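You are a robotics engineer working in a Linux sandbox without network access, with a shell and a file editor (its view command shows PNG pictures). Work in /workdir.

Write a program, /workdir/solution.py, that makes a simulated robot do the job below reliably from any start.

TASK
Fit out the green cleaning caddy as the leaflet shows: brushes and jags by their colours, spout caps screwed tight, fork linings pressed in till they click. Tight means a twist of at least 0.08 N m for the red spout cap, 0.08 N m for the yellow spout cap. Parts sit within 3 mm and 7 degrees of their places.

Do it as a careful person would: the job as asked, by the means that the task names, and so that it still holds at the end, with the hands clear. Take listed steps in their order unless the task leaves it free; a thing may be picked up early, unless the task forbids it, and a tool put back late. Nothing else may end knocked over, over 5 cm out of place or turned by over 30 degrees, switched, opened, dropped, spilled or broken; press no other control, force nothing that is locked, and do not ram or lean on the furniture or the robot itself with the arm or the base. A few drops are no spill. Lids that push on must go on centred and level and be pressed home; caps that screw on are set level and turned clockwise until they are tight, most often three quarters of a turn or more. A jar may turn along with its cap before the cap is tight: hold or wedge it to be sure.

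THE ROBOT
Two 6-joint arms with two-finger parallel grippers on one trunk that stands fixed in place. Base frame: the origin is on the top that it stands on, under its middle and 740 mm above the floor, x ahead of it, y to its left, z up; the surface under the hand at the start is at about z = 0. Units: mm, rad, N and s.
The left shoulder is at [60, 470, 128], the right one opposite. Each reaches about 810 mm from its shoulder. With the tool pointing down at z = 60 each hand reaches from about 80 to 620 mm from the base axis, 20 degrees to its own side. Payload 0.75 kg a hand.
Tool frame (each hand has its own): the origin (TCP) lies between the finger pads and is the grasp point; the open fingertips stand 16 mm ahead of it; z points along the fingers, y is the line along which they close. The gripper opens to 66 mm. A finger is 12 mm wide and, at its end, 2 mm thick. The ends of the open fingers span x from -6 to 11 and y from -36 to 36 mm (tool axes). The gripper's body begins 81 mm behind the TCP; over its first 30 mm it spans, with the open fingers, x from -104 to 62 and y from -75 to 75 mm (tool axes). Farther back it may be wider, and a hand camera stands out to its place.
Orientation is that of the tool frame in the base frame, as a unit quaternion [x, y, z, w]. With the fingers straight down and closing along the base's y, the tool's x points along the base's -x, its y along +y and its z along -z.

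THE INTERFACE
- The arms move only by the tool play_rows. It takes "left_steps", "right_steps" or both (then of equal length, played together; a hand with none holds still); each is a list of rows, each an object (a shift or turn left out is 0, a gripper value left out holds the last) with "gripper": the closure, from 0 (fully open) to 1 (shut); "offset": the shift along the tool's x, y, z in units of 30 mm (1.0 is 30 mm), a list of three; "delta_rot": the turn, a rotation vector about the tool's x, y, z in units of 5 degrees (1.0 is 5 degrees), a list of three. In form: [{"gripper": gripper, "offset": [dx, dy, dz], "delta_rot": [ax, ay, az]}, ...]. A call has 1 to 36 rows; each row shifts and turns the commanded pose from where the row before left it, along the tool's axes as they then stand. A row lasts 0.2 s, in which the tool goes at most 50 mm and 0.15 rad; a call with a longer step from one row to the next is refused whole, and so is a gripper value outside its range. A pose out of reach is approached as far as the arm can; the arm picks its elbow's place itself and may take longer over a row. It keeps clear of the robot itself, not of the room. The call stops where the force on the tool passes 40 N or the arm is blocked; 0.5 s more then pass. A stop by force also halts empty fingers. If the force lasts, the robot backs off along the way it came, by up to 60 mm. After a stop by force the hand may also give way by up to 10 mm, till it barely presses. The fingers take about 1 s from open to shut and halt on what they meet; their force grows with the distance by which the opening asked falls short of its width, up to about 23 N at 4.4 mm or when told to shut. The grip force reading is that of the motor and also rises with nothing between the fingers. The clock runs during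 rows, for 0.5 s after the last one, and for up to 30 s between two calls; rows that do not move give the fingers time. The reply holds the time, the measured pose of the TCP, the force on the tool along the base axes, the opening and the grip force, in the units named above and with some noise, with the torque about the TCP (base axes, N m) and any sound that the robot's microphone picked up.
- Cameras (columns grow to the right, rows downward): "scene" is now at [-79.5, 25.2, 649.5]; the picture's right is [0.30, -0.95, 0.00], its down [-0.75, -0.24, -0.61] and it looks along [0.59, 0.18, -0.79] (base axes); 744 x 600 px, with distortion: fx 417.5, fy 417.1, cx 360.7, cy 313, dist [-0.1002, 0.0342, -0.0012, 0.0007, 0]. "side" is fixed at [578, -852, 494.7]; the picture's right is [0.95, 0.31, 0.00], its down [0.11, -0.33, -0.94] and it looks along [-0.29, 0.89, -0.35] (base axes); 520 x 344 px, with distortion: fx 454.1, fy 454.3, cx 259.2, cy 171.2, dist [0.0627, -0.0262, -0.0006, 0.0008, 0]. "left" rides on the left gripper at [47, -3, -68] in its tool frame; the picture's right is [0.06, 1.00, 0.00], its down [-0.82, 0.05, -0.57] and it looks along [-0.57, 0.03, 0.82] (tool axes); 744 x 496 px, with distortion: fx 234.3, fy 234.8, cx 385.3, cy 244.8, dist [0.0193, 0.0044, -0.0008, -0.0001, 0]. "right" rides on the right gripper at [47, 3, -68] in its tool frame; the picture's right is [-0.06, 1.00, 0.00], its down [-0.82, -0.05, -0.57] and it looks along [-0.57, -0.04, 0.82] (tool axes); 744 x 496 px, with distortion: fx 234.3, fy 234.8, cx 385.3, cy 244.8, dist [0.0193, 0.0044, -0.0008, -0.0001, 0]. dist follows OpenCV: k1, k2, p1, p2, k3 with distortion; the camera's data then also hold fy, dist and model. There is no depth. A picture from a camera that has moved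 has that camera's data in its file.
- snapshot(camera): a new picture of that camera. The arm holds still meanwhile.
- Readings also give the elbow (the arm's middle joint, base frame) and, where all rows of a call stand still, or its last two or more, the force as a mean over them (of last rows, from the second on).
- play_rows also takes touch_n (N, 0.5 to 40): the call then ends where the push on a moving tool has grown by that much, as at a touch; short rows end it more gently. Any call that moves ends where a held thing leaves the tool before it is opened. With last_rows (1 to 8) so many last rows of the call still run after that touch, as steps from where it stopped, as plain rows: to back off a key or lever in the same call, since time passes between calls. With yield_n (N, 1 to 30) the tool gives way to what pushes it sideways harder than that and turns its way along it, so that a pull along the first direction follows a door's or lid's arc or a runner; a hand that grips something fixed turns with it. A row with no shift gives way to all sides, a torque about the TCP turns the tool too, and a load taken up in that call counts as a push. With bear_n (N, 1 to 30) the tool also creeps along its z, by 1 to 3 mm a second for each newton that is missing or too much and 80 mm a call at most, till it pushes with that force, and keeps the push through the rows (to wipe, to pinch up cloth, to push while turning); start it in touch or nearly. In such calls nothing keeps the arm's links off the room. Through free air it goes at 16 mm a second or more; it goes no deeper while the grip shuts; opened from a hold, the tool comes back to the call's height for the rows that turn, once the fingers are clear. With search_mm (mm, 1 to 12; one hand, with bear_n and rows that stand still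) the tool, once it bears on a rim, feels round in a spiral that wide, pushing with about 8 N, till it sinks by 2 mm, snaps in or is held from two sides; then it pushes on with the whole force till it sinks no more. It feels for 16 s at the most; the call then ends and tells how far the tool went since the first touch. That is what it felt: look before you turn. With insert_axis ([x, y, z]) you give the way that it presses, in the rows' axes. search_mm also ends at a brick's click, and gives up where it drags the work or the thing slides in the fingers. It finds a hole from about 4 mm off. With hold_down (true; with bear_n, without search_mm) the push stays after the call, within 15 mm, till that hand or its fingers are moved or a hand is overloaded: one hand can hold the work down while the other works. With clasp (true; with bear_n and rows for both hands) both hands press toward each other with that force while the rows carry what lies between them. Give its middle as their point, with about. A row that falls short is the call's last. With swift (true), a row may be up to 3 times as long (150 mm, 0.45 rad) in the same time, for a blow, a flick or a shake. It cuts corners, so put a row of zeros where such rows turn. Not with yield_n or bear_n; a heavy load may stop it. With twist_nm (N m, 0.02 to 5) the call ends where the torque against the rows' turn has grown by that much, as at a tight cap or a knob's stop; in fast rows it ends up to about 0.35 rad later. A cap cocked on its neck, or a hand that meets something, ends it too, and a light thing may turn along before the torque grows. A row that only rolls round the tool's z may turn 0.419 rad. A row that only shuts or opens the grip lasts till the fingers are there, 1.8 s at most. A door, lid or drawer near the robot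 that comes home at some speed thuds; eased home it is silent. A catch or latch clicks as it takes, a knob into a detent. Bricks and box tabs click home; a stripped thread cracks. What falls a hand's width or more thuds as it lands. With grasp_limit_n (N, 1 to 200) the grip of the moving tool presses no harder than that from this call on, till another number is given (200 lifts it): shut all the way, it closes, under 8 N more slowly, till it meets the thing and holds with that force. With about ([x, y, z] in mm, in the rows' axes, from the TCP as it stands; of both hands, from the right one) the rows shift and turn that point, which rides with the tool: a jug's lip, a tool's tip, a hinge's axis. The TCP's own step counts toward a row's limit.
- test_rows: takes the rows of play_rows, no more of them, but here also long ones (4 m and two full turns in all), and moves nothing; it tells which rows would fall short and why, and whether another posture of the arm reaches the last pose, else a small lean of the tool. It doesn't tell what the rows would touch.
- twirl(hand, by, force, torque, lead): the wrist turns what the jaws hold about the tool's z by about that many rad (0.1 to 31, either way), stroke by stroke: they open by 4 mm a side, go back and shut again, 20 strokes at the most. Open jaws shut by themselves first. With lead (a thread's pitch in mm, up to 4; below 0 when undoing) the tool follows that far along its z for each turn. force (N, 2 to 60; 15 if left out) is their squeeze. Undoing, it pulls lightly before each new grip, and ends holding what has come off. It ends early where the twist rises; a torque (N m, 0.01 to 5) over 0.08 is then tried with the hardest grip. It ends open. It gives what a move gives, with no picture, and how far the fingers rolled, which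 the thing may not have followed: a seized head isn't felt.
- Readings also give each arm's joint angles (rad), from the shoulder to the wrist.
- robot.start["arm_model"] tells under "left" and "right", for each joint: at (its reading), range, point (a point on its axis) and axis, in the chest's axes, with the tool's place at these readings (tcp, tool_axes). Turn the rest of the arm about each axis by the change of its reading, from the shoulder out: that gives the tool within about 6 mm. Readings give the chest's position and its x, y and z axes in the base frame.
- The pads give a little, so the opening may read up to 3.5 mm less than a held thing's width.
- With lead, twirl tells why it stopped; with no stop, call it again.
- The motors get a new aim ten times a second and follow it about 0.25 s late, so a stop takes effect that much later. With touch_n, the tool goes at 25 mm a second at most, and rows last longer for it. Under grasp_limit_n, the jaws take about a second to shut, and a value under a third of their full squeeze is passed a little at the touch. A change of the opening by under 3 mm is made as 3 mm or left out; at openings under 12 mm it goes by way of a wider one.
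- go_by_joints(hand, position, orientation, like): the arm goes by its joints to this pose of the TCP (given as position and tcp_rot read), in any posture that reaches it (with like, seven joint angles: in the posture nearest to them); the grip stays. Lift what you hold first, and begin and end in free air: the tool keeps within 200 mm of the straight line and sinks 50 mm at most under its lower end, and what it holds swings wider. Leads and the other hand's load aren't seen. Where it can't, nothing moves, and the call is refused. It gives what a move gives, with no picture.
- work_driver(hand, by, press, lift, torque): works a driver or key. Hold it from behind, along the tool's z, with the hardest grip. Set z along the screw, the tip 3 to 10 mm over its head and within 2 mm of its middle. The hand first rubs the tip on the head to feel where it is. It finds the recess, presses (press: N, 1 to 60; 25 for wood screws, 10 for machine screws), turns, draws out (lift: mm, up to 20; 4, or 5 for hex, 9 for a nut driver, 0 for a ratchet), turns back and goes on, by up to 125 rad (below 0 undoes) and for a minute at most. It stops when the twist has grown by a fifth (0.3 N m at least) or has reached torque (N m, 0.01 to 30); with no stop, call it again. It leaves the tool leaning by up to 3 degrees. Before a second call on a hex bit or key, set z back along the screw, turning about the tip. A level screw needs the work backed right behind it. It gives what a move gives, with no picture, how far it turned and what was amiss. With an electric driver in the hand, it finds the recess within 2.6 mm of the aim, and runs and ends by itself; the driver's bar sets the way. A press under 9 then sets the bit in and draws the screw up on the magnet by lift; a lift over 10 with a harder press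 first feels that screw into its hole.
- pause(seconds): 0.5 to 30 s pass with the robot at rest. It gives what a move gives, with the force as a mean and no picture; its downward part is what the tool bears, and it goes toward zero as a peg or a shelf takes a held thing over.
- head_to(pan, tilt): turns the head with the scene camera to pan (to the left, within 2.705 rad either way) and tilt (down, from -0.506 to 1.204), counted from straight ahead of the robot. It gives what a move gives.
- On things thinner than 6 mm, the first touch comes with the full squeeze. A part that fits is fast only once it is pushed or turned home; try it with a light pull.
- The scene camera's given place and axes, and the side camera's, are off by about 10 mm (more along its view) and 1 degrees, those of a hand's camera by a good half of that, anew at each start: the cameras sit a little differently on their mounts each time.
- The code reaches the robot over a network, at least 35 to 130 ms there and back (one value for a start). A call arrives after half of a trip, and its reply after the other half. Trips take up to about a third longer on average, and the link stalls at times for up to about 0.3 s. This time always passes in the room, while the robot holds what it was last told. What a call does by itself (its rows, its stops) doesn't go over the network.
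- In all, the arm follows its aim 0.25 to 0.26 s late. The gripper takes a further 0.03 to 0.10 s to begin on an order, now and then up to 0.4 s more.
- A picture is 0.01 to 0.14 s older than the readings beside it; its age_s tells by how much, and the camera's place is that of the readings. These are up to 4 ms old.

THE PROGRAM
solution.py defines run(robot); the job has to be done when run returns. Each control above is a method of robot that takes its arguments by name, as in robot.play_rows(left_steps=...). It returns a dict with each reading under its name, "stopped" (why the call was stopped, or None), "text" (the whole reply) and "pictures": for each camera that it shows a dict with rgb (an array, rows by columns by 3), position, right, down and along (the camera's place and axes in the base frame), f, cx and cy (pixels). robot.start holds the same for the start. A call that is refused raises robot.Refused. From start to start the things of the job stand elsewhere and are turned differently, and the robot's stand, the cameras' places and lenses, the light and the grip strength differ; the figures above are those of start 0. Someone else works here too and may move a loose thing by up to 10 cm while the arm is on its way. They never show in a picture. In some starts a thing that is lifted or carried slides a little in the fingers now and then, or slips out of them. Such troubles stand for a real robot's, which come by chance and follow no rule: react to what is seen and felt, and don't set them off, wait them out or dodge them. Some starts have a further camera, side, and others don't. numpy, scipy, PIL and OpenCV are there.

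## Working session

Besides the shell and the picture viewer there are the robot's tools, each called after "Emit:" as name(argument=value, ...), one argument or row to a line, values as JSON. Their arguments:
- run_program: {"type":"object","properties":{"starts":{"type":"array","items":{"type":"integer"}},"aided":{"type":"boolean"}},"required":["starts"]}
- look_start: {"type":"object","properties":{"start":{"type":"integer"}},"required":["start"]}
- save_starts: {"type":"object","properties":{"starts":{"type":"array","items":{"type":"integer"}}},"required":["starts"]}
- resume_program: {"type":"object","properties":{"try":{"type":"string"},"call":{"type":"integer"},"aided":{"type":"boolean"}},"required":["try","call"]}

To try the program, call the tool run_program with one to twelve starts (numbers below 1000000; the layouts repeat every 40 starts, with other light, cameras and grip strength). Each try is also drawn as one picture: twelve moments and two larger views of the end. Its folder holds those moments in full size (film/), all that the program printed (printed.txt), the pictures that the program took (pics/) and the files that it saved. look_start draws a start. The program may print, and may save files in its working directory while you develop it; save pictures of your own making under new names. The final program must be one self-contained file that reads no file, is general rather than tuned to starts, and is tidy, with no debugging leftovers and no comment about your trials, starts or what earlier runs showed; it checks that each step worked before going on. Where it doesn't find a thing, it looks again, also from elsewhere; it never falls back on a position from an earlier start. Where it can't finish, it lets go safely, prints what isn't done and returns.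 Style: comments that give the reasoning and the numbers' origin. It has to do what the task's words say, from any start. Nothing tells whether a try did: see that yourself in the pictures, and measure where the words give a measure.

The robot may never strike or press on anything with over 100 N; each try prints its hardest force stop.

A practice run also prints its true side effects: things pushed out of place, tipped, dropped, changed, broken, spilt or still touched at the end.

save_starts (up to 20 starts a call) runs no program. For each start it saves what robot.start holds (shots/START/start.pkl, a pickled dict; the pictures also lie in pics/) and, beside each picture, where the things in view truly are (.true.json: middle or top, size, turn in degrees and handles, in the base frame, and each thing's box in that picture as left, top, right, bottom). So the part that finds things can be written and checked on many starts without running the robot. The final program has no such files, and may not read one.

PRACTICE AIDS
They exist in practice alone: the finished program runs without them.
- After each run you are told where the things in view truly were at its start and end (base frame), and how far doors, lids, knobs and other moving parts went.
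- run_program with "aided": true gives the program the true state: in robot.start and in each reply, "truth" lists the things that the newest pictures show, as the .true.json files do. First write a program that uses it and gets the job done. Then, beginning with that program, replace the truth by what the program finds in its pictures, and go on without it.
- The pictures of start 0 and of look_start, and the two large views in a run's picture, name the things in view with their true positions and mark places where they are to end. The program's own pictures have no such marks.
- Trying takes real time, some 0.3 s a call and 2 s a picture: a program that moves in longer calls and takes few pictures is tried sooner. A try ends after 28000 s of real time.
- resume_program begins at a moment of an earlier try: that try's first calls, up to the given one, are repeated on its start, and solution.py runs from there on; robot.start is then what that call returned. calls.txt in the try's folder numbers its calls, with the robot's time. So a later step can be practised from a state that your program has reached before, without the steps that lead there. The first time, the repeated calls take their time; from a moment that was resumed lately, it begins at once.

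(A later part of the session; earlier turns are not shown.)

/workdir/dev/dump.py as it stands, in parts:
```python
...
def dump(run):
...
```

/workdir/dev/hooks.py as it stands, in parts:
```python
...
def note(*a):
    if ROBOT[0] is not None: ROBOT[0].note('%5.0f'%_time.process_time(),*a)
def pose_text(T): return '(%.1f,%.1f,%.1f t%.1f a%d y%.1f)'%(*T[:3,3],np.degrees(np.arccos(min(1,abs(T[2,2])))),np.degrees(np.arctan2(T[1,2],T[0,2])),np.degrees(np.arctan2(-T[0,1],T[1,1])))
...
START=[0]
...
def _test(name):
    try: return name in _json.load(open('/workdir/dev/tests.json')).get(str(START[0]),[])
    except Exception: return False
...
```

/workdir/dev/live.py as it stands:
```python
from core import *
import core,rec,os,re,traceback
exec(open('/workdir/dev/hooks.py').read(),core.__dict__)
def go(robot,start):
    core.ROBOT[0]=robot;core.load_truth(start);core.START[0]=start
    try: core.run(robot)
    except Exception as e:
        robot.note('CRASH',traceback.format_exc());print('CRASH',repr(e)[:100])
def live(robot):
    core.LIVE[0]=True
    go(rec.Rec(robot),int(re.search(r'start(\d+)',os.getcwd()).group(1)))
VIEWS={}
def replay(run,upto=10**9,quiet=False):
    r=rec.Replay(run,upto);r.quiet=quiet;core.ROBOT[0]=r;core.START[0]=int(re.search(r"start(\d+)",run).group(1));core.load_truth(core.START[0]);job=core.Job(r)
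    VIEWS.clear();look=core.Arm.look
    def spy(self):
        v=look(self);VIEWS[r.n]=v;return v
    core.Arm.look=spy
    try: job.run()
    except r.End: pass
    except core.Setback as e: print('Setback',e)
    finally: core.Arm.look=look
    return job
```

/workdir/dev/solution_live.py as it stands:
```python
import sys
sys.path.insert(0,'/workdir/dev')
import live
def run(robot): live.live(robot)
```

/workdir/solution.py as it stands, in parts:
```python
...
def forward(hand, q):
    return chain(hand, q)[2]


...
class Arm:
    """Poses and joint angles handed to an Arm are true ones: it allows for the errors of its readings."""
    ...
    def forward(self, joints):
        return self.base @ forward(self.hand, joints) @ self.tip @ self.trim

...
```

```bash
cd /workdir; cat src/30_pictures.py src/55_survey.py
```

```text
# ======================================================================================
# Pictures, and fitting a solid's edges to them
# ======================================================================================

# Each surface's colour against that of the mat: log(red / green), log(green / blue) and
# log(brightness), as the mean and the scatter measured under many lights. "pale" is the mat,
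# white plastic, paper and steel alike.
PALETTE = {
    "pale": ((0, 0, -0.1), (0.04, 0.05, 0.5)), "wood": ((0.16, 0.22, -0.2), (0.03, 0.05, 0.3)),
    "green": ((-0.24, 0.09, -0.65), (0.07, 0.05, 0.35)), "black": ((0.04, 0, -1.25), (0.07, 0.08, 0.25)),
    "red": ((0.78, 0.04, -0.5), (0.16, 0.1, 0.35)), "yellow": ((0.14, 0.85, -0.15), (0.06, 0.25, 0.35)),
    "blue": ((-0.28, -0.52, -0.4), (0.15, 0.16, 0.35)), "orange": ((0.57, 0.34, -0.6), (0.07, 0.07, 0.3)),
    "brown": ((0.39, 0.26, -0.7), (0.08, 0.1, 0.3)), "brass": ((0.19, 0.56, -0.45), (0.05, 0.15, 0.3)),
    "copper": ((0.31, 0.2, -0.7), (0.06, 0.08, 0.3)), "walnut": ((0.25, 0.22, -0.8), (0.04, 0.06, 0.2)),
}
COLOURS = list(PALETTE)


def in_sight(eye, points, obstacles, margin):
    """Which points can be seen from the eye past some (solid, pose) pairs."""
    shown, rays = np.ones(len(points), bool), unit(points - eye)
    for solid, pose in obstacles:
        to_centre = apply(pose, solid.centre) - eye
        close = shown & (to_centre @ to_centre - (rays @ to_centre) ** 2 < (solid.radius + abs(margin)) ** 2)
        if close.any():
            back = inv(pose)
            shown[close] = ~solid.hides(apply(back, eye), apply(back, points[close]), margin)
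    return shown


@functools.lru_cache(maxsize=4)
def undistortion(size, f, fy, cx, cy, *dist):
    """Where each pixel of the ideal picture lies in the real one, and which ones lie well inside it."""
    lens, ideal = (np.array([[f, 0, cx], [0, vertical, cy], [0, 0, 1]]) for vertical in (fy, f))
    xs, ys = cv2.initUndistortRectifyMap(lens, np.array(dist), None, ideal, size, cv2.CV_32FC1)
    return xs, ys, (np.minimum(xs, ys) > 3) & (xs < size[0] - 4) & (ys < size[1] - 4)


@functools.lru_cache(maxsize=4)
def edge_distance(view):
    """For each of 8 directions, every pixel's distance to the nearest edge running that way."""
    smooth = cv2.GaussianBlur(view.rgb.astype(np.float32), (0, 0), 0.8)
    dx, dy = (cv2.Sobel(smooth, cv2.CV_32F, *d, scale=0.25) for d in ((1, 0), (0, 1)))
    ones = np.ones((1, 3))
    xx, yy, xy, light = (cv2.transform(image, ones) for image in (dx * dx, dy * dy, dx * dy, smooth))
    normal = 0.5 * np.arctan2(2 * xy, xx - yy)
    contrast = 1000 * np.sqrt(xx + yy) / (light / 3 + 40)
    thin = cv2.Canny(*((contrast * f(normal)).astype(np.int16) for f in (np.cos, np.sin)), 50, 80, L2gradient=True)
    on_edge = np.nonzero((thin > 0) & view.valid)
    maps = np.ones((8,) + thin.shape, np.uint8)
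    for rounded in (np.floor, np.ceil):
        maps[(rounded(normal[on_edge] * 8 / np.pi).astype(int) % 8, *on_edge)] = 0
    return np.array([cv2.convertScaleAbs(cv2.distanceTransform(m, cv2.DIST_L2, 3), alpha=8) for m in maps])  # in 1/8 px


class View:
    """An undistorted picture with its camera's pose (x right, y down, z along the view)."""

    def __init__(self, picture):
        rgb = np.asarray(picture["rgb"])[..., :3]
        self.f, self.centre = float(picture["f"]), np.array([picture["cx"], picture["cy"]], float)
        self.size = rgb.shape[1::-1]
        xs, ys, self.valid = undistortion(self.size, self.f, picture.get("fy", self.f), *self.centre, *picture.get("dist", np.zeros(5)))
        self.rgb = cv2.remap(rgb, xs, ys, cv2.INTER_CUBIC, borderMode=cv2.BORDER_REPLICATE)
        axes = np.array([picture["right"], picture["down"], picture["along"]], float).T
        self.camera = shift(*picture["position"])
        self.camera[:3, :3] = Rotation.from_matrix(axes).as_matrix()
        self.blockers = []  # (solid, pose in the camera's frame) of what rides with the camera

    @property
    def eye(self):
        return self.camera[:3, 3]

    def pixels(self, local):
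        """Pixels of points given in the camera's frame."""
        return self.centre + self.f * local[..., :2] / np.maximum(local[..., 2:], 1.0)

    def project(self, points):
        return self.pixels(apply(inv(self.camera), points))

    def rays(self, uv):
        uv = np.asarray(uv, float)
        local = np.concatenate([(uv - self.centre) / self.f, np.ones(uv.shape[:-1] + (1,))], -1)
        return unit(local @ self.camera[:3, :3].T)

    def on_level(self, uv, z):
        """Where the rays through these pixels meet the level z."""
        rays = self.rays(uv)
        return self.eye + rays * (z - self.camera[2, 3]) / np.minimum(rays[..., 2:], -1e-3)

    def shows(self, points, others=(), margin=1.0):
        """Which points lie in the picture with nothing known in front of them."""
        local = apply(inv(self.camera), points)
        u, v = self.indices(self.pixels(local))
        shown = (local[:, 2] > 15) & self.valid[v, u]
        blockers = [(solid, self.camera @ pose) for solid, pose in self.blockers] + list(others)
        shown[shown] = in_sight(self.eye, points[shown], blockers, margin)
        return shown

    def sample(self, uv, image=None):
        """The picture's values at a two-dimensional array of pixels."""
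        uv = uv.astype(np.float32)
        return cv2.remap(self.rgb if image is None else image, uv[..., 0], uv[..., 1], cv2.INTER_LINEAR,
                         borderMode=cv2.BORDER_REPLICATE).astype(np.float32)

    def balance(self, white):
        """Given the mat's colour in this picture, rates how well each pixel suits each colour."""
        levels = np.arange(4, 256, 8.0)
        ratios = np.stack(np.meshgrid(levels, levels, levels, indexing="ij"), -1).reshape(-1, 3) / white
        logs = np.log(np.c_[ratios, ratios.mean(1)] + 0.12)  # the 0.12 tames the grain of dark pixels
        features = np.c_[logs[:, 0] - logs[:, 1], logs[:, 1] - logs[:, 2], logs[:, 3]]
        likely = np.array([(1 + (((features - mean) / scatter) ** 2).sum(1) / 8) ** -5.5 / np.prod(scatter)
                           for mean, scatter in PALETTE.values()])
        self.suits = np.sqrt(likely / likely.max(0)).astype(np.float16)
        self.codes = ((cv2.GaussianBlur(self.rgb, (0, 0), 0.7) >> 3) @ (1024, 32, 1)).astype(np.uint16)

    def in_colour(self, uv, colours):
        """How well the pixels at samples (the last axis) suit the samples' colours, from 0 to 1."""
        u, v = self.indices(uv)
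        return self.suits[colours, self.codes[v, u]].astype(np.float32)

    def mask(self, colour):
        """The pixels that clearly have this colour."""
        return (self.suits[COLOURS.index(colour)] > 0.7).view(np.uint8)[self.codes]

    def indices(self, uv):
        return (np.clip(uv[..., k] + 0.5, 0, self.size[k] - 1).astype(int) for k in (0, 1))

    def on_edges(self, uv, across, blur):
        """How well samples (the last axis) lie on edges of their own direction, from 0 to 1."""
        index = np.round(np.arctan2(across[:, 1], across[:, 0]) * 8 / np.pi).astype(int) % 8
        u, v = self.indices(uv)
        return np.exp(-0.5 * (np.arange(256) / 8 / blur) ** 2).astype(np.float32)[edge_distance(self)[index, v, u]]


def in_the_way(views, centre, radius, obstacles):
    """Those of some (solid, pose) pairs that may hide a part of this ball in one of the views."""
    points = np.vstack([np.linspace(centre, view.eye, 25) for view in views])
    return [(solid, pose) for solid, pose in obstacles if solid.distance(apply(inv(pose), points)).min() < radius + 8]


class Outline:
    """The edge samples of a solid that a view should show, and the edges found across them."""

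    def __init__(self, view, solid, pose, others=(), limit=400):
        self.view = view
        shown = solid.seen_from(apply(inv(pose), view.eye))
        shown = shown[view.shows(apply(pose, solid.edges.points[shown]), others)]
        ends = [view.project(apply(pose, solid.edges.points[shown] + s * solid.edges.spans[shown])) for s in (-0.5, 0.5)]
        # Samples are thinned to an even pitch in the picture, 3 px at the closest.
        run = np.cumsum(np.minimum(np.linalg.norm(ends[1] - ends[0], axis=1), 8.0))
        pitch = max(3.0, run[-1] / limit) if len(run) else 1.0
        keep = np.diff(np.floor(run / pitch), prepend=0) > 0
        self.points = solid.edges.points[shown[keep]]
        self.uv = (ends[0] + ends[1])[keep] / 2
        self.along = unit((ends[1] - ends[0])[keep])
        self.across = self.along[:, ::-1] * (1, -1)
        outward = unit(solid.edges.face1 + solid.edges.face2)[shown[keep]]
        self.swelling = ((view.project(apply(pose, self.points + outward)) - self.uv) * self.across).sum(1)  # px per mm

    def scan(self, reach):
        """Contrast across each sample, pixel by pixel out to reach, relative to the brightness."""
        self.offsets = np.arange(-reach, reach + 1.0)
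        line = self.uv[:, None] + self.across[:, None] * np.arange(-reach - 1, reach + 2.0)[:, None]
        colours = np.mean([self.view.sample(line + s * self.along[:, None]) for s in (-1.5, -0.5, 0.5, 1.5)], 0)
        self.slope = np.linalg.norm(colours[:, 2:] - colours[:, :-2], axis=2)
        self.contrast = self.slope / (colours[:, 1:-1].mean(2) + 40)

    def peaks(self):
        """The edges along each scan: their offsets to a fraction of a pixel, and their weights."""
        left, middle, right = self.slope[:, :-2], self.slope[:, 1:-1], self.slope[:, 2:]
        is_peak = (middle > left) & (middle >= right)
        fraction = (right - left) / np.maximum(2 * (2 * middle - left - right), 1e-6)
        return self.offsets[1:-1] + np.where(is_peak, fraction, 0), is_peak * edge_weight(self.contrast[:, 1:-1])

    def best_shift(self, reach):
        """The shift in the picture that puts most samples on an edge."""
        self.scan(int(reach * 1.42) + 1)
        grid = np.array(list(itertools.product(range(-reach, reach + 1), repeat=2)))
        columns = np.round(grid @ self.across.T - self.offsets[0]).astype(int)
        support = edge_weight(self.contrast)[np.arange(len(self.uv)), columns].mean(1)
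        return grid[np.argmax(support * (1 - 0.1 * (grid ** 2).sum(1) / reach ** 2))]

    def misses(self, pose):
        """How far each sample lies across its scan when the solid has this pose."""
        return ((self.view.project(apply(pose, self.points)) - self.uv) * self.across).sum(1)


class Patches:
    """Points of a solid's surface that a view should show, with their colours and weights."""

    def __init__(self, view, solid, pose, others=(), stride=1, slip=0):
        points, normals, colours = (values[::stride] for values in solid.skin)
        eye = apply(inv(pose), view.eye)
        facing = (unit(eye - points) * normals).sum(1)
        shown = np.flatnonzero(facing > 0.2)
        shown = shown[~solid.hides(eye, points[shown], -0.3)]
        clear = view.shows(apply(pose, points[shown]), others)
        self.share = clear.mean() if len(clear) else 0.0  # of what it turns toward the camera
        shown = shown[clear]
        self.uv, self.colours = view.project(apply(pose, points[shown])) + slip, colours[shown]
        # A small patch of its own colour, a collar or a stripe, says more than its area.
        self.weights = facing[shown] / np.sqrt(np.bincount(self.colours, facing[shown])[self.colours])
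        self.weights /= max(self.weights.sum(), 1e-9)
        self.suits = view.in_colour(self.uv, self.colours)
        self.support = self.suits @ self.weights


def edge_weight(contrast):
    """Grain reaches a contrast of about 0.04; from 0.3 on an edge is beyond doubt."""
    return np.sqrt(np.clip((contrast - 0.04) / 0.26, 0, 1))


class Fit:
    """The pose place(x) of a solid that best explains the edges in some views.

    `spread` is the expected size of each parameter, and `search` is how many pixels the first
    guess may be off. The first view counts as exact; each other one may be off by a pixel or two,
    the less the more alike the arm's postures were.
    The solid may also look a little stouter or slimmer than it is drawn here. One edge sample
    scatters by 0.3 px, but neighbours err together, so `noise` is more where the guess is good.
    """

    SIZE_SLACK = 0.2  # mm

    def __init__(self, views, solid, place, spread, others=(), search=0, reaches=(6, 4, 3), limit=400, noise=0.5):
        self.place, self.free, self.noise = place, len(spread), noise
        slacks = [min(2, 0.5 + 4 * np.abs(view.q - views[0].q).max()) if view.arm is views[0].arm else 2 for view in views[1:]]
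        self.spread = np.r_[spread, self.SIZE_SLACK, np.repeat(slacks, 2)]
        self.x = np.zeros(len(self.spread))
        self.information = np.zeros((len(self.x), len(self.x)))
        for reach in ([0] if search else []) + list(reaches):
            outlines = [Outline(view, solid, self.pose, others, limit) for view in views]
            self.outlines = {k: outline for k, outline in enumerate(outlines) if len(outline.uv) >= 6}
            if not self.outlines:
                self.support, self.count = 0.0, 0
                break
            if reach == 0:
                wanted = np.concatenate([o.across @ o.best_shift(search) for o in self.outlines.values()])
                self._solve(wanted[:, None], np.ones((len(wanted), 1)), [np.inf] * 2, 0.05)
                continue
            for outline in self.outlines.values():
                outline.scan(reach + 1)
            offsets, weights = map(np.vstack, zip(*(outline.peaks() for outline in self.outlines.values())))
            self._solve(offsets, weights, np.geomspace(reach * 0.7, max(0.6, reach * 0.2), 4), 1.0)

    @property
    def pose(self):
        return self.place(self.x[:self.free])

    @property
    def covariance(self):
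        return np.linalg.inv(self.information + np.diag(self.spread ** -2.0))[:self.free, :self.free]

    @property
    def slips(self):
        return np.r_[0, 0, self.x[self.free + 1:]].reshape(-1, 2)

    def _misses(self, x):
        pose, swell, slips = self.place(x[:self.free]), x[self.free], np.r_[0, 0, x[self.free + 1:]].reshape(-1, 2)
        return np.concatenate([outline.misses(pose) + outline.swelling * swell + outline.across @ slips[k]
                               for k, outline in self.outlines.items()])

    def _solve(self, offsets, weights, scales, trust):
        """Gauss-Newton steps; each sample follows the likeliest edge within a shrinking scale."""
        now = self._misses(self.x)
        slopes = np.array([(self._misses(self.x + d) - now) / d.sum() for d in np.diag(self.spread * 0.01)]).T
        rows, prior = np.arange(len(now)), np.diag(self.spread ** -2.0)
        for scale in scales:
            likely = weights * np.exp(-0.5 * ((offsets - now[:, None]) / scale) ** 2)
            choice = likely.argmax(1)
            weight = likely[rows, choice] * trust / self.noise ** 2
            self.information = slopes.T @ (slopes * weight[:, None])
            pull = slopes.T @ (weight * (offsets[rows, choice] - now)) - prior @ self.x
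            change = np.linalg.solve(self.information + prior, pull)
            self.x, now = self.x + change, now + slopes @ change
        self.hits = (weights * (np.abs(offsets - now[:, None]) < 1.0)).max(1)
        self.support, self.count = self.hits.mean(), len(now)


def fit_freely(views, solid, pose, spread, others=(), about=(0, 0, 0), **options):
    """Fits shifts along and turns about the base axes; the turns go round the solid's point `about`."""
    pivot, back = pose @ shift(*about), inv(shift(*about))
    return Fit(views, solid, lambda x: nudged(pivot, x) @ back, spread, others, **options)
# ======================================================================================
# The arms' zero errors and the caddy's place, from the hand cameras' views of the caddy
# ======================================================================================

def locate_roughly(view, solid, pose, span, pitch, blur):
    """The pose near the given one, as if the camera were turned by up to span, that best fits."""
    outline = Outline(view, solid, pose, limit=150)
    if len(outline.uv) < 30:
        return pose
    points = apply(inv(view.camera) @ pose, outline.points).astype(np.float32)
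    grid = np.array(list(itertools.product(np.arange(-span, span + 1e-6, pitch), repeat=3)))
    turned = points @ Rotation.from_rotvec(grid).as_matrix().astype(np.float32).transpose(0, 2, 1)
    best = grid[view.on_edges(view.pixels(turned), outline.across, blur).mean(1).argmax()]
    return view.camera @ turn(best) @ inv(view.camera) @ pose


def on_table(pose):
    return shift(*pose[:2, 3]) @ rot_z(np.arctan2(pose[1, 0], pose[0, 0]))


def find_caddy(picture):
    """The caddy's pose from the head's camera, to a centimetre or two; None if it doesn't show."""
    view = View(picture)
    pixels = view.rgb[::4, ::4].reshape(-1, 3).astype(float)
    view.balance(np.median(pixels[pixels.sum(1) > np.median(pixels.sum(1))], axis=0))  # walls and mat are pale
    green = cv2.morphologyEx(view.mask("green"), cv2.MORPH_OPEN, np.ones((5, 5), np.uint8))
    _, labels, stats, _ = cv2.connectedComponentsWithStats(green)
    if len(stats) < 2:
        return None
    rows, columns = np.nonzero(labels == 1 + stats[1:, cv2.CC_STAT_AREA].argmax())
    centre, size, angle = cv2.minAreaRect(view.on_level(np.c_[columns, rows], DECK)[:, :2].astype(np.float32))
    yaw = angle * DEG + (size[0] > size[1]) * np.pi / 2
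    guesses = [shift(*centre) @ rot_z(yaw + half) @ shift(0, along) for half in (0, np.pi) for along in (-25, 0, 25)]
    fits = [fit_freely([view], CADDY, locate_roughly(view, CADDY, guess, 3.6 * DEG, 0.6 * DEG, 2.5), [10] * 3 + [0.02] * 3)
            for guess in guesses]
    best = max(fits, key=lambda fit: fit.support)
    return on_table(best.pose) if best.support > 0.65 else None


class Survey:
    """The readings are off nearly all because of constant errors in the joints and in the arm's foot.

    Every view of the caddy tells where the camera was, relative to the caddy, so a handful of
    views in different postures gives those errors; about 0.8 mm and 0.3 degrees remain.
    """

    ARM_SPREAD = np.r_[np.array([1.2, 0.8, 0.8, 3.5, 2.0, 3.0]) * DEG, 8, 5, 3, 0.3 * DEG, 0.4 * DEG, 0.8, 0.8, 0.8]
    SPREAD = np.r_[ARM_SPREAD, ARM_SPREAD, 15, 15, 2 * DEG]
    REMAINDER = np.array([0.6] * 3 + [0.25 * DEG] * 3)

    def __init__(self, arms, caddy):
        self.arms, self.first_guess, self.caddy, self.sightings = arms, caddy, caddy, []
        self.x = np.zeros(len(self.SPREAD))

    def count(self, arm):
        return sum(seen_by is arm for seen_by, *_ in self.sightings)

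    def sight(self, view, others=()):
        """Fits the caddy in a hand camera's view and, if it is seen well, improves the estimate."""
        rough, best = self.count(view.arm) < 2, None
        axes = np.vstack([np.eye(3), -np.eye(3)])
        for nudge in np.vstack([np.zeros(3), 8 * axes, 22 * axes] if rough else [np.zeros(3), 4 * axes]):
            guess = locate_roughly(view, CADDY, shift(*nudge) @ self.caddy, *((9 * DEG, DEG, 4) if rough else (2 * DEG, 0.4 * DEG, 2)))
            fit = fit_freely([view], CADDY, guess, [8] * 3 + [0.04] * 3, others, reaches=(10, 8, 6, 4, 3) if rough else (6, 4, 3))
            best = fit if best is None or fit.support > best.support else best
            if best.support > 0.75 or best.count < 100:
                break
        if best.support > 0.65 and best.count > 200:
            to_caddy = np.eye(6)  # a turn about the tool moves the caddy's middle as well
            to_caddy[:3, 3:] = np.cross(np.eye(3), best.pose[:3, 3] - view.arm.forward(view.q)[:3, 3]).T
            noise = 4 * best.covariance + to_caddy @ np.diag(self.REMAINDER ** 2) @ to_caddy.T
            self.sightings.append((view.arm, view.q, inv(view.camera) @ best.pose, np.linalg.inv(np.linalg.cholesky(noise))))
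            self.solve()
        return best

    def adopt(self, x):
        self.caddy = nudged(self.first_guess, np.r_[x[-3:-1], 0, 0, 0, x[-1]])
        for arm, errors in zip(self.arms.values(), x[:-3].reshape(2, -1)):
            arm.set_errors(errors)

    def misfits(self, x):
        self.adopt(x)
        arms, q, seen, weights = zip(*self.sightings)
        cameras = {arm: arm.camera(np.array(q)) for arm in self.arms.values()}
        caddies = np.array([cameras[arm][k] for k, arm in enumerate(arms)]) @ seen
        errors = np.c_[caddies[:, :3, 3] - self.caddy[:3, 3], Rotation.from_matrix(caddies[:, :3, :3] @ self.caddy[:3, :3].T).as_rotvec()]
        return np.einsum("nij,nj->ni", weights, errors).ravel()

    def solve(self):
        for round_ in range(4):
            misfit = self.misfits(self.x)
            slopes = np.array([(self.misfits(self.x + d) - misfit) / d.sum() for d in np.diag(self.SPREAD * 1e-3)]).T
            # A view that disagrees with the others has locked on to wrong edges and counts less.
            weight = np.repeat(1 / (1 + (round_ > 0) * (misfit.reshape(-1, 6) ** 2).sum(1) / 20), 6)
            self.x = self.x - np.linalg.solve(slopes.T @ (slopes * weight[:, None]) + np.diag(self.SPREAD ** -2.0),
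                                              slopes.T @ (weight * misfit) + self.x / self.SPREAD ** 2)
        self.adopt(self.x)
```

```bash
cd /workdir/runs; for r in $(grep -l "slipped out" 01[0-9]*/log.txt 02[0-3]*/log.txt); do echo "## $r"; grep -B7 -A12 "slipped out" $r | grep "slipped\|shut\|carry\|STOP\|detect.* 0.[6-9]\|pick" | cut -c1-150 | head -12; done
```

```text
## 014_start40/log.txt
 178  240.7    33   shut 47.9 of 50.2 [-1.2 -1.8 -0.3 | -0.9 0.5 -0.1]
 180  242.3    33 carry False (130.0,120.0,0.0 t0.0 a0 y165.0) (130.6,119.8,33.1 t14.5 a164 y165.0)
 182  244.5 STOP play_rows stopped in row 5 (left hand): the held thing left the tool; the commanded pose is now the measured one
 182  244.5    33 SETBACK the patch tin slipped out of the fingers
 187  248.7    33   detect patch tin 0.90 (127.8,124.5,13.5 t0.1 a-171 y-1.7) err -1.2,-1.5,-1.5 t0
 187  248.7    33 pick left 2.8 (129.6,120.1,32.0 t14.9 a-122 y-122.3) (0, 0, 23) 66.0 False
 190  250.9    33 pick left 1.8 (129.7,119.4,33.0 t13.6 a-127 y-125.6) (0, 0, 23) 66.0 False
## 017_start0/log.txt
 161  212.1    24   shut 18.4 of 19.6 [1.9 0.0 1.2 | 0.5 -3.6 -0.1]
 163  213.8    24 carry True (356.0,229.4,42.0 t0.0 a0 y-165.7) (357.7,229.9,64.2 t33.6 a-165 y-165.7)
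 165  215.9 STOP play_rows stopped in row 7 (left hand): the held thing left the tool; the commanded pose is now the measured one
 165  215.9    24 SETBACK the brass guide slipped out of the fingers
 170  220.6    25   detect brass guide 0.83 (157.1,-5.3,10.1 t87.3 a-126 y-126.4) err 0.1,0.7,1.1 t90
 170  220.6    25 pick brass guide left 19.5 (160.8,-5.3,20.4 t17.7 a-127 y-127.0) (0, 0, 11) 41.6
 174  224.9    25 pick brass guide left 20.7 (162.0,-3.8,21.3 t28.3 a-126 y-126.2) (0, 0, 11) 41.6
 176  226.4    26 pick brass guide left 20.8 (162.5,-3.6,21.6 t28.0 a-126 y-126.2) (0, 0, 11) 41.6
 565  693.9    45   shut 33.0 of 34.0 [0.5 -0.8 0.2 | -0.6 0.2 -0.4]
 567  695.7    45 carry False (130.0,0.0,0.0 t0.0 a0 y180.0) (131.7,0.0,60.1 t29.8 a-179 y-180.0)
 569  700.9 STOP play_rows stopped in row 21 (right hand): the held thing left the tool; the commanded pose is now the measured one
 569  700.9    45 SETBACK the oil bottle slipped out of the fingers
## 018_start16/log.txt
 155  203.2    28   shut 18.5 of 19.6 [0.2 -0.2 -0.1 | -0.5 -1.0 -0.1]
 157  204.8    28 carry True (355.5,237.3,42.0 t0.0 a0 y0.2) (358.4,237.3,62.9 t1.0 a0 y0.2)
 159  207.1 STOP play_rows stopped in row 5 (left hand): the held thing left the tool; the commanded pose is now the measured one
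 159  207.1    29 SETBACK the brass guide slipped out of the fingers
 166  217.1    29   detect brass guide 0.66 (241.1,-16.5,26.3 t0.7 a136 y-0.8) err 0.1,-1.5,-0.7 t0
 166  217.1    32 pick brass guide left 1.6 (245.4,-17.5,32.3 t0.7 a-42 y-90.6) (0, 0, 11) 41.6 skew0
 172  228.8    32 pick brass guide left 0.4 (245.1,-15.8,32.9 t1.9 a66 y-99.3) (0, 0, 11) 41.6 skew0
## 021_start50/log.txt
 814 1135.4    68   shut 46.9 of 50.2 [2.2 -0.5 -0.0 | 0.1 0.1 -1.0]
 816 1137.0    68 carry False (311.0,474.4,24.5 t90.0 a165 y11.6) (298.1,477.8,32.1 t30.1 a165 y-15.0)
 818 1140.0 STOP play_rows stopped in row 12 (left hand): the held thing left the tool; the commanded pose is now the measured one
 818 1140.0    68 SETBACK the fork lining slipped out of the fingers
 823 1144.4    68   detect fork lining 0.92 (318.5,522.1,22.8 t89.6 a143 y-75.4) err -1.5,0.1,-2.2 t90
 823 1144.4    72 pick fork lining left 10.1 (327.6,515.4,32.8 t0.7 a-166 y-36.8) (0, 0, 21) 66.0 skew0
 826 1150.5    73 pick fork lining left 9.2 (328.5,514.6,32.1 t0.4 a-42 y-36.3) (0, 0, 21) 66.0 skew0
## 021_start68/log.txt
 173  244.2    33   shut 17.6 of 19.6 [-1.6 -1.1 1.5 | -1.2 2.8 0.0]
 175  246.0    33 carry True (347.6,337.1,42.0 t0.0 a0 y-164.7) (345.3,336.5,64.3 t2.8 a15 y-164.7)
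 177  249.8 STOP play_rows stopped in row 13 (left hand): the held thing left the tool; the commanded pose is now the measured one
 177  249.8    33 SETBACK the brass guide slipped out of the fingers
 182  254.1    33   detect brass guide 0.90 (286.3,56.6,20.9 t78.0 a57 y57.3) err 0.3,-0.4,0.9 t102
 182  254.1    36 pick brass guide left 14.8 (284.2,59.3,30.9 t12.0 a-122 y57.6) (0, 0, 11) 41.6 skew0
 186  261.8    38 pick brass guide left 13.7 (283.7,58.9,31.2 t13.3 a-121 y58.7) (0, 0, 11) 41.6 skew0
## 022_start58/log.txt
 159  188.8    19   shut 48.4 of 50.2 [-1.2 -0.9 -0.2 | -0.4 0.3 0.1]
 161  190.5    19 carry True (272.9,114.1,28.0 t0.0 a0 y105.2) (273.8,110.9,62.0 t29.7 a105 y105.2)
 163  192.0 STOP play_rows stopped in row 5 (left hand): the held thing left the tool; the commanded pose is now the measured one
 163  192.0    19 SETBACK the patch tin slipped out of the fingers
 168  196.1    19   detect patch tin 0.96 (168.4,-13.0,12.6 t0.9 a47 y25.5) err -1.6,-1.0,-2.4 t0
 168  196.1    19 pick patch tin left 2.4 (167.6,-11.1,32.1 t15.9 a-153 y-154.3) (0, 0, 24) 66.0 skew0
 171  198.7    20 pick patch tin left 1.3 (168.3,-12.4,33.4 t13.0 a-156 y-155.4) (0, 0, 24) 66.0 skew0
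## 023_start110/log.txt
  88  117.3    18   shut 55.9 of 56.0 [0.8 -1.5 -0.5 | -0.4 -0.1 -0.1]
  90  119.0    18 carry True (283.0,264.8,22.0 t0.0 a0 y-0.7) (282.9,260.5,63.5 t0.4 a-90 y-90.7)
  92  120.7 STOP play_rows stopped in row 6 (left hand): the held thing left the tool; the commanded pose is now the measured one
  92  120.7    19 SETBACK the tip block slipped out of the fingers
  96  124.4    19   detect tip block 0.98 (301.4,462.9,31.7 t0.2 a107 y-129.1) err 0.4,-0.1,-0.3 t0
  96  124.4    19 pick tip block left 1.7 (306.3,464.3,53.7 t0.2 a-73 y140.2) (0, 0, 32) 66.0 skew0
  99  126.9    20 pick tip block left 0.7 (306.5,464.4,54.5 t0.3 a-24 y140.5) (0, 0, 32) 66.0 skew0
 108  135.8    20   shut 55.9 of 56.0 [0.9 -0.1 -0.3 | 0.5 -0.0 0.0]
 110  137.4    20 carry True (283.0,264.8,22.0 t0.0 a0 y-0.7) (282.9,261.3,63.7 t0.5 a89 y-90.7)
 112  138.9 STOP play_rows stopped in row 5 (left hand): the held thing left the tool; the commanded pose is now the measured one
 112  138.9    20 SETBACK the tip block slipped out of the fingers
 116  142.7    21   detect tip block 0.99 (298.9,461.7,31.6 t0.2 a164 y-129.2) err -0.1,-0.3,-0.4 t0
## 023_start54/log.txt
 356  420.4    33   shut 8.2 of 9.0 [3.2 0.3 0.2 | 0.2 -0.4 -0.6]
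 358  422.3    33 carry True (297.5,332.1,47.6 t0.1 a-174 y135.5) (295.5,334.1,80.2 t15.3 a135 y135.5)
 360  425.0 STOP play_rows stopped in row 8 (left hand): the held thing left the tool; the commanded pose is now the measured one
 360  425.0    33 SETBACK the blue brush slipped out of the fingers
 365  429.1    33   detect blue brush 0.84 (420.5,269.8,17.3 t88.1 a-58 y-58.8) err 0.5,-0.2,0.3 t90
 365  429.1    34 pick blue brush left 8.5 (420.7,280.0,27.7 t28.1 a121 y-58.5) (0, 0, 20) 18.0 skew0
 369  433.8    36 pick blue brush left 17.3 (417.7,284.2,31.2 t28.2 a122 y122.1) (0, 0, 20) 18.0 skew0
 372  442.3    38 pick blue brush left 16.0 (417.6,283.3,31.9 t28.5 a125 y122.0) (0, 0, 20) 18.0 skew0
```

```bash
cd /workdir/dev; cat >> hooks.py <<'E'
_travel=Arm.travel;_rows=Arm.rows;_slipped=set();_rng=[None];_slip=[None]
def _travelspy(self,stops):
    if _rng[0] is None: _rng[0]=np.random.default_rng(START[0])
    key=self.held and id(self.held)
    if self.held and key not in _slipped and _test('slips'):
        _slipped.add(key)
        if _rng[0].random()<(.6 if not _test('always') else 1): _slip[0]=int(_rng[0].choice([3,4,4,4,5,6,7,8,11,12,18]))
    try: return _travel(self,stops)
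    finally: _slip[0]=None
def _rowsspy(self,rows,**o):
    if _slip[0] is None or len(rows)<6: return _rows(self,rows,**o)
    k=min(_slip[0],len(rows)-3)-1;_slip[0]=None
    rows=[dict(r) for r in rows[:k+3]];rows[k]['gripper']=float(np.clip(1-(self.pinch.width+8)/66,0,1))
    _rows(self,rows);note('TEST slips',self.held.kind.name,'row',k,pose_text(self.tool))
    _rows(self,[{}]*2)
    r=dict(_rows(self,[{'gripper':1.}]));r['stopped']='test';self.aim,self.adrift=forward(self.hand,self.q),True
    return r
Arm.travel=_travelspy;Arm.rows=_rowsspy
E
python3 - <<'E'
import json
S=range(52,64)
json.dump({str(s):['slips']+(['always'] if s<57 else []) for s in S},open('/workdir/dev/tests.json','w'))
json.dump({str(s):['block','jag','brush'] for s in S if s<57},open('/workdir/dev/only.json','w'))
E
cp solution_live.py ../solution.py; rm -rf ../runs/00* ../runs/01[0-5]*/pics ../runs/01[7-9]*/pics
```

```text
(no output)
```

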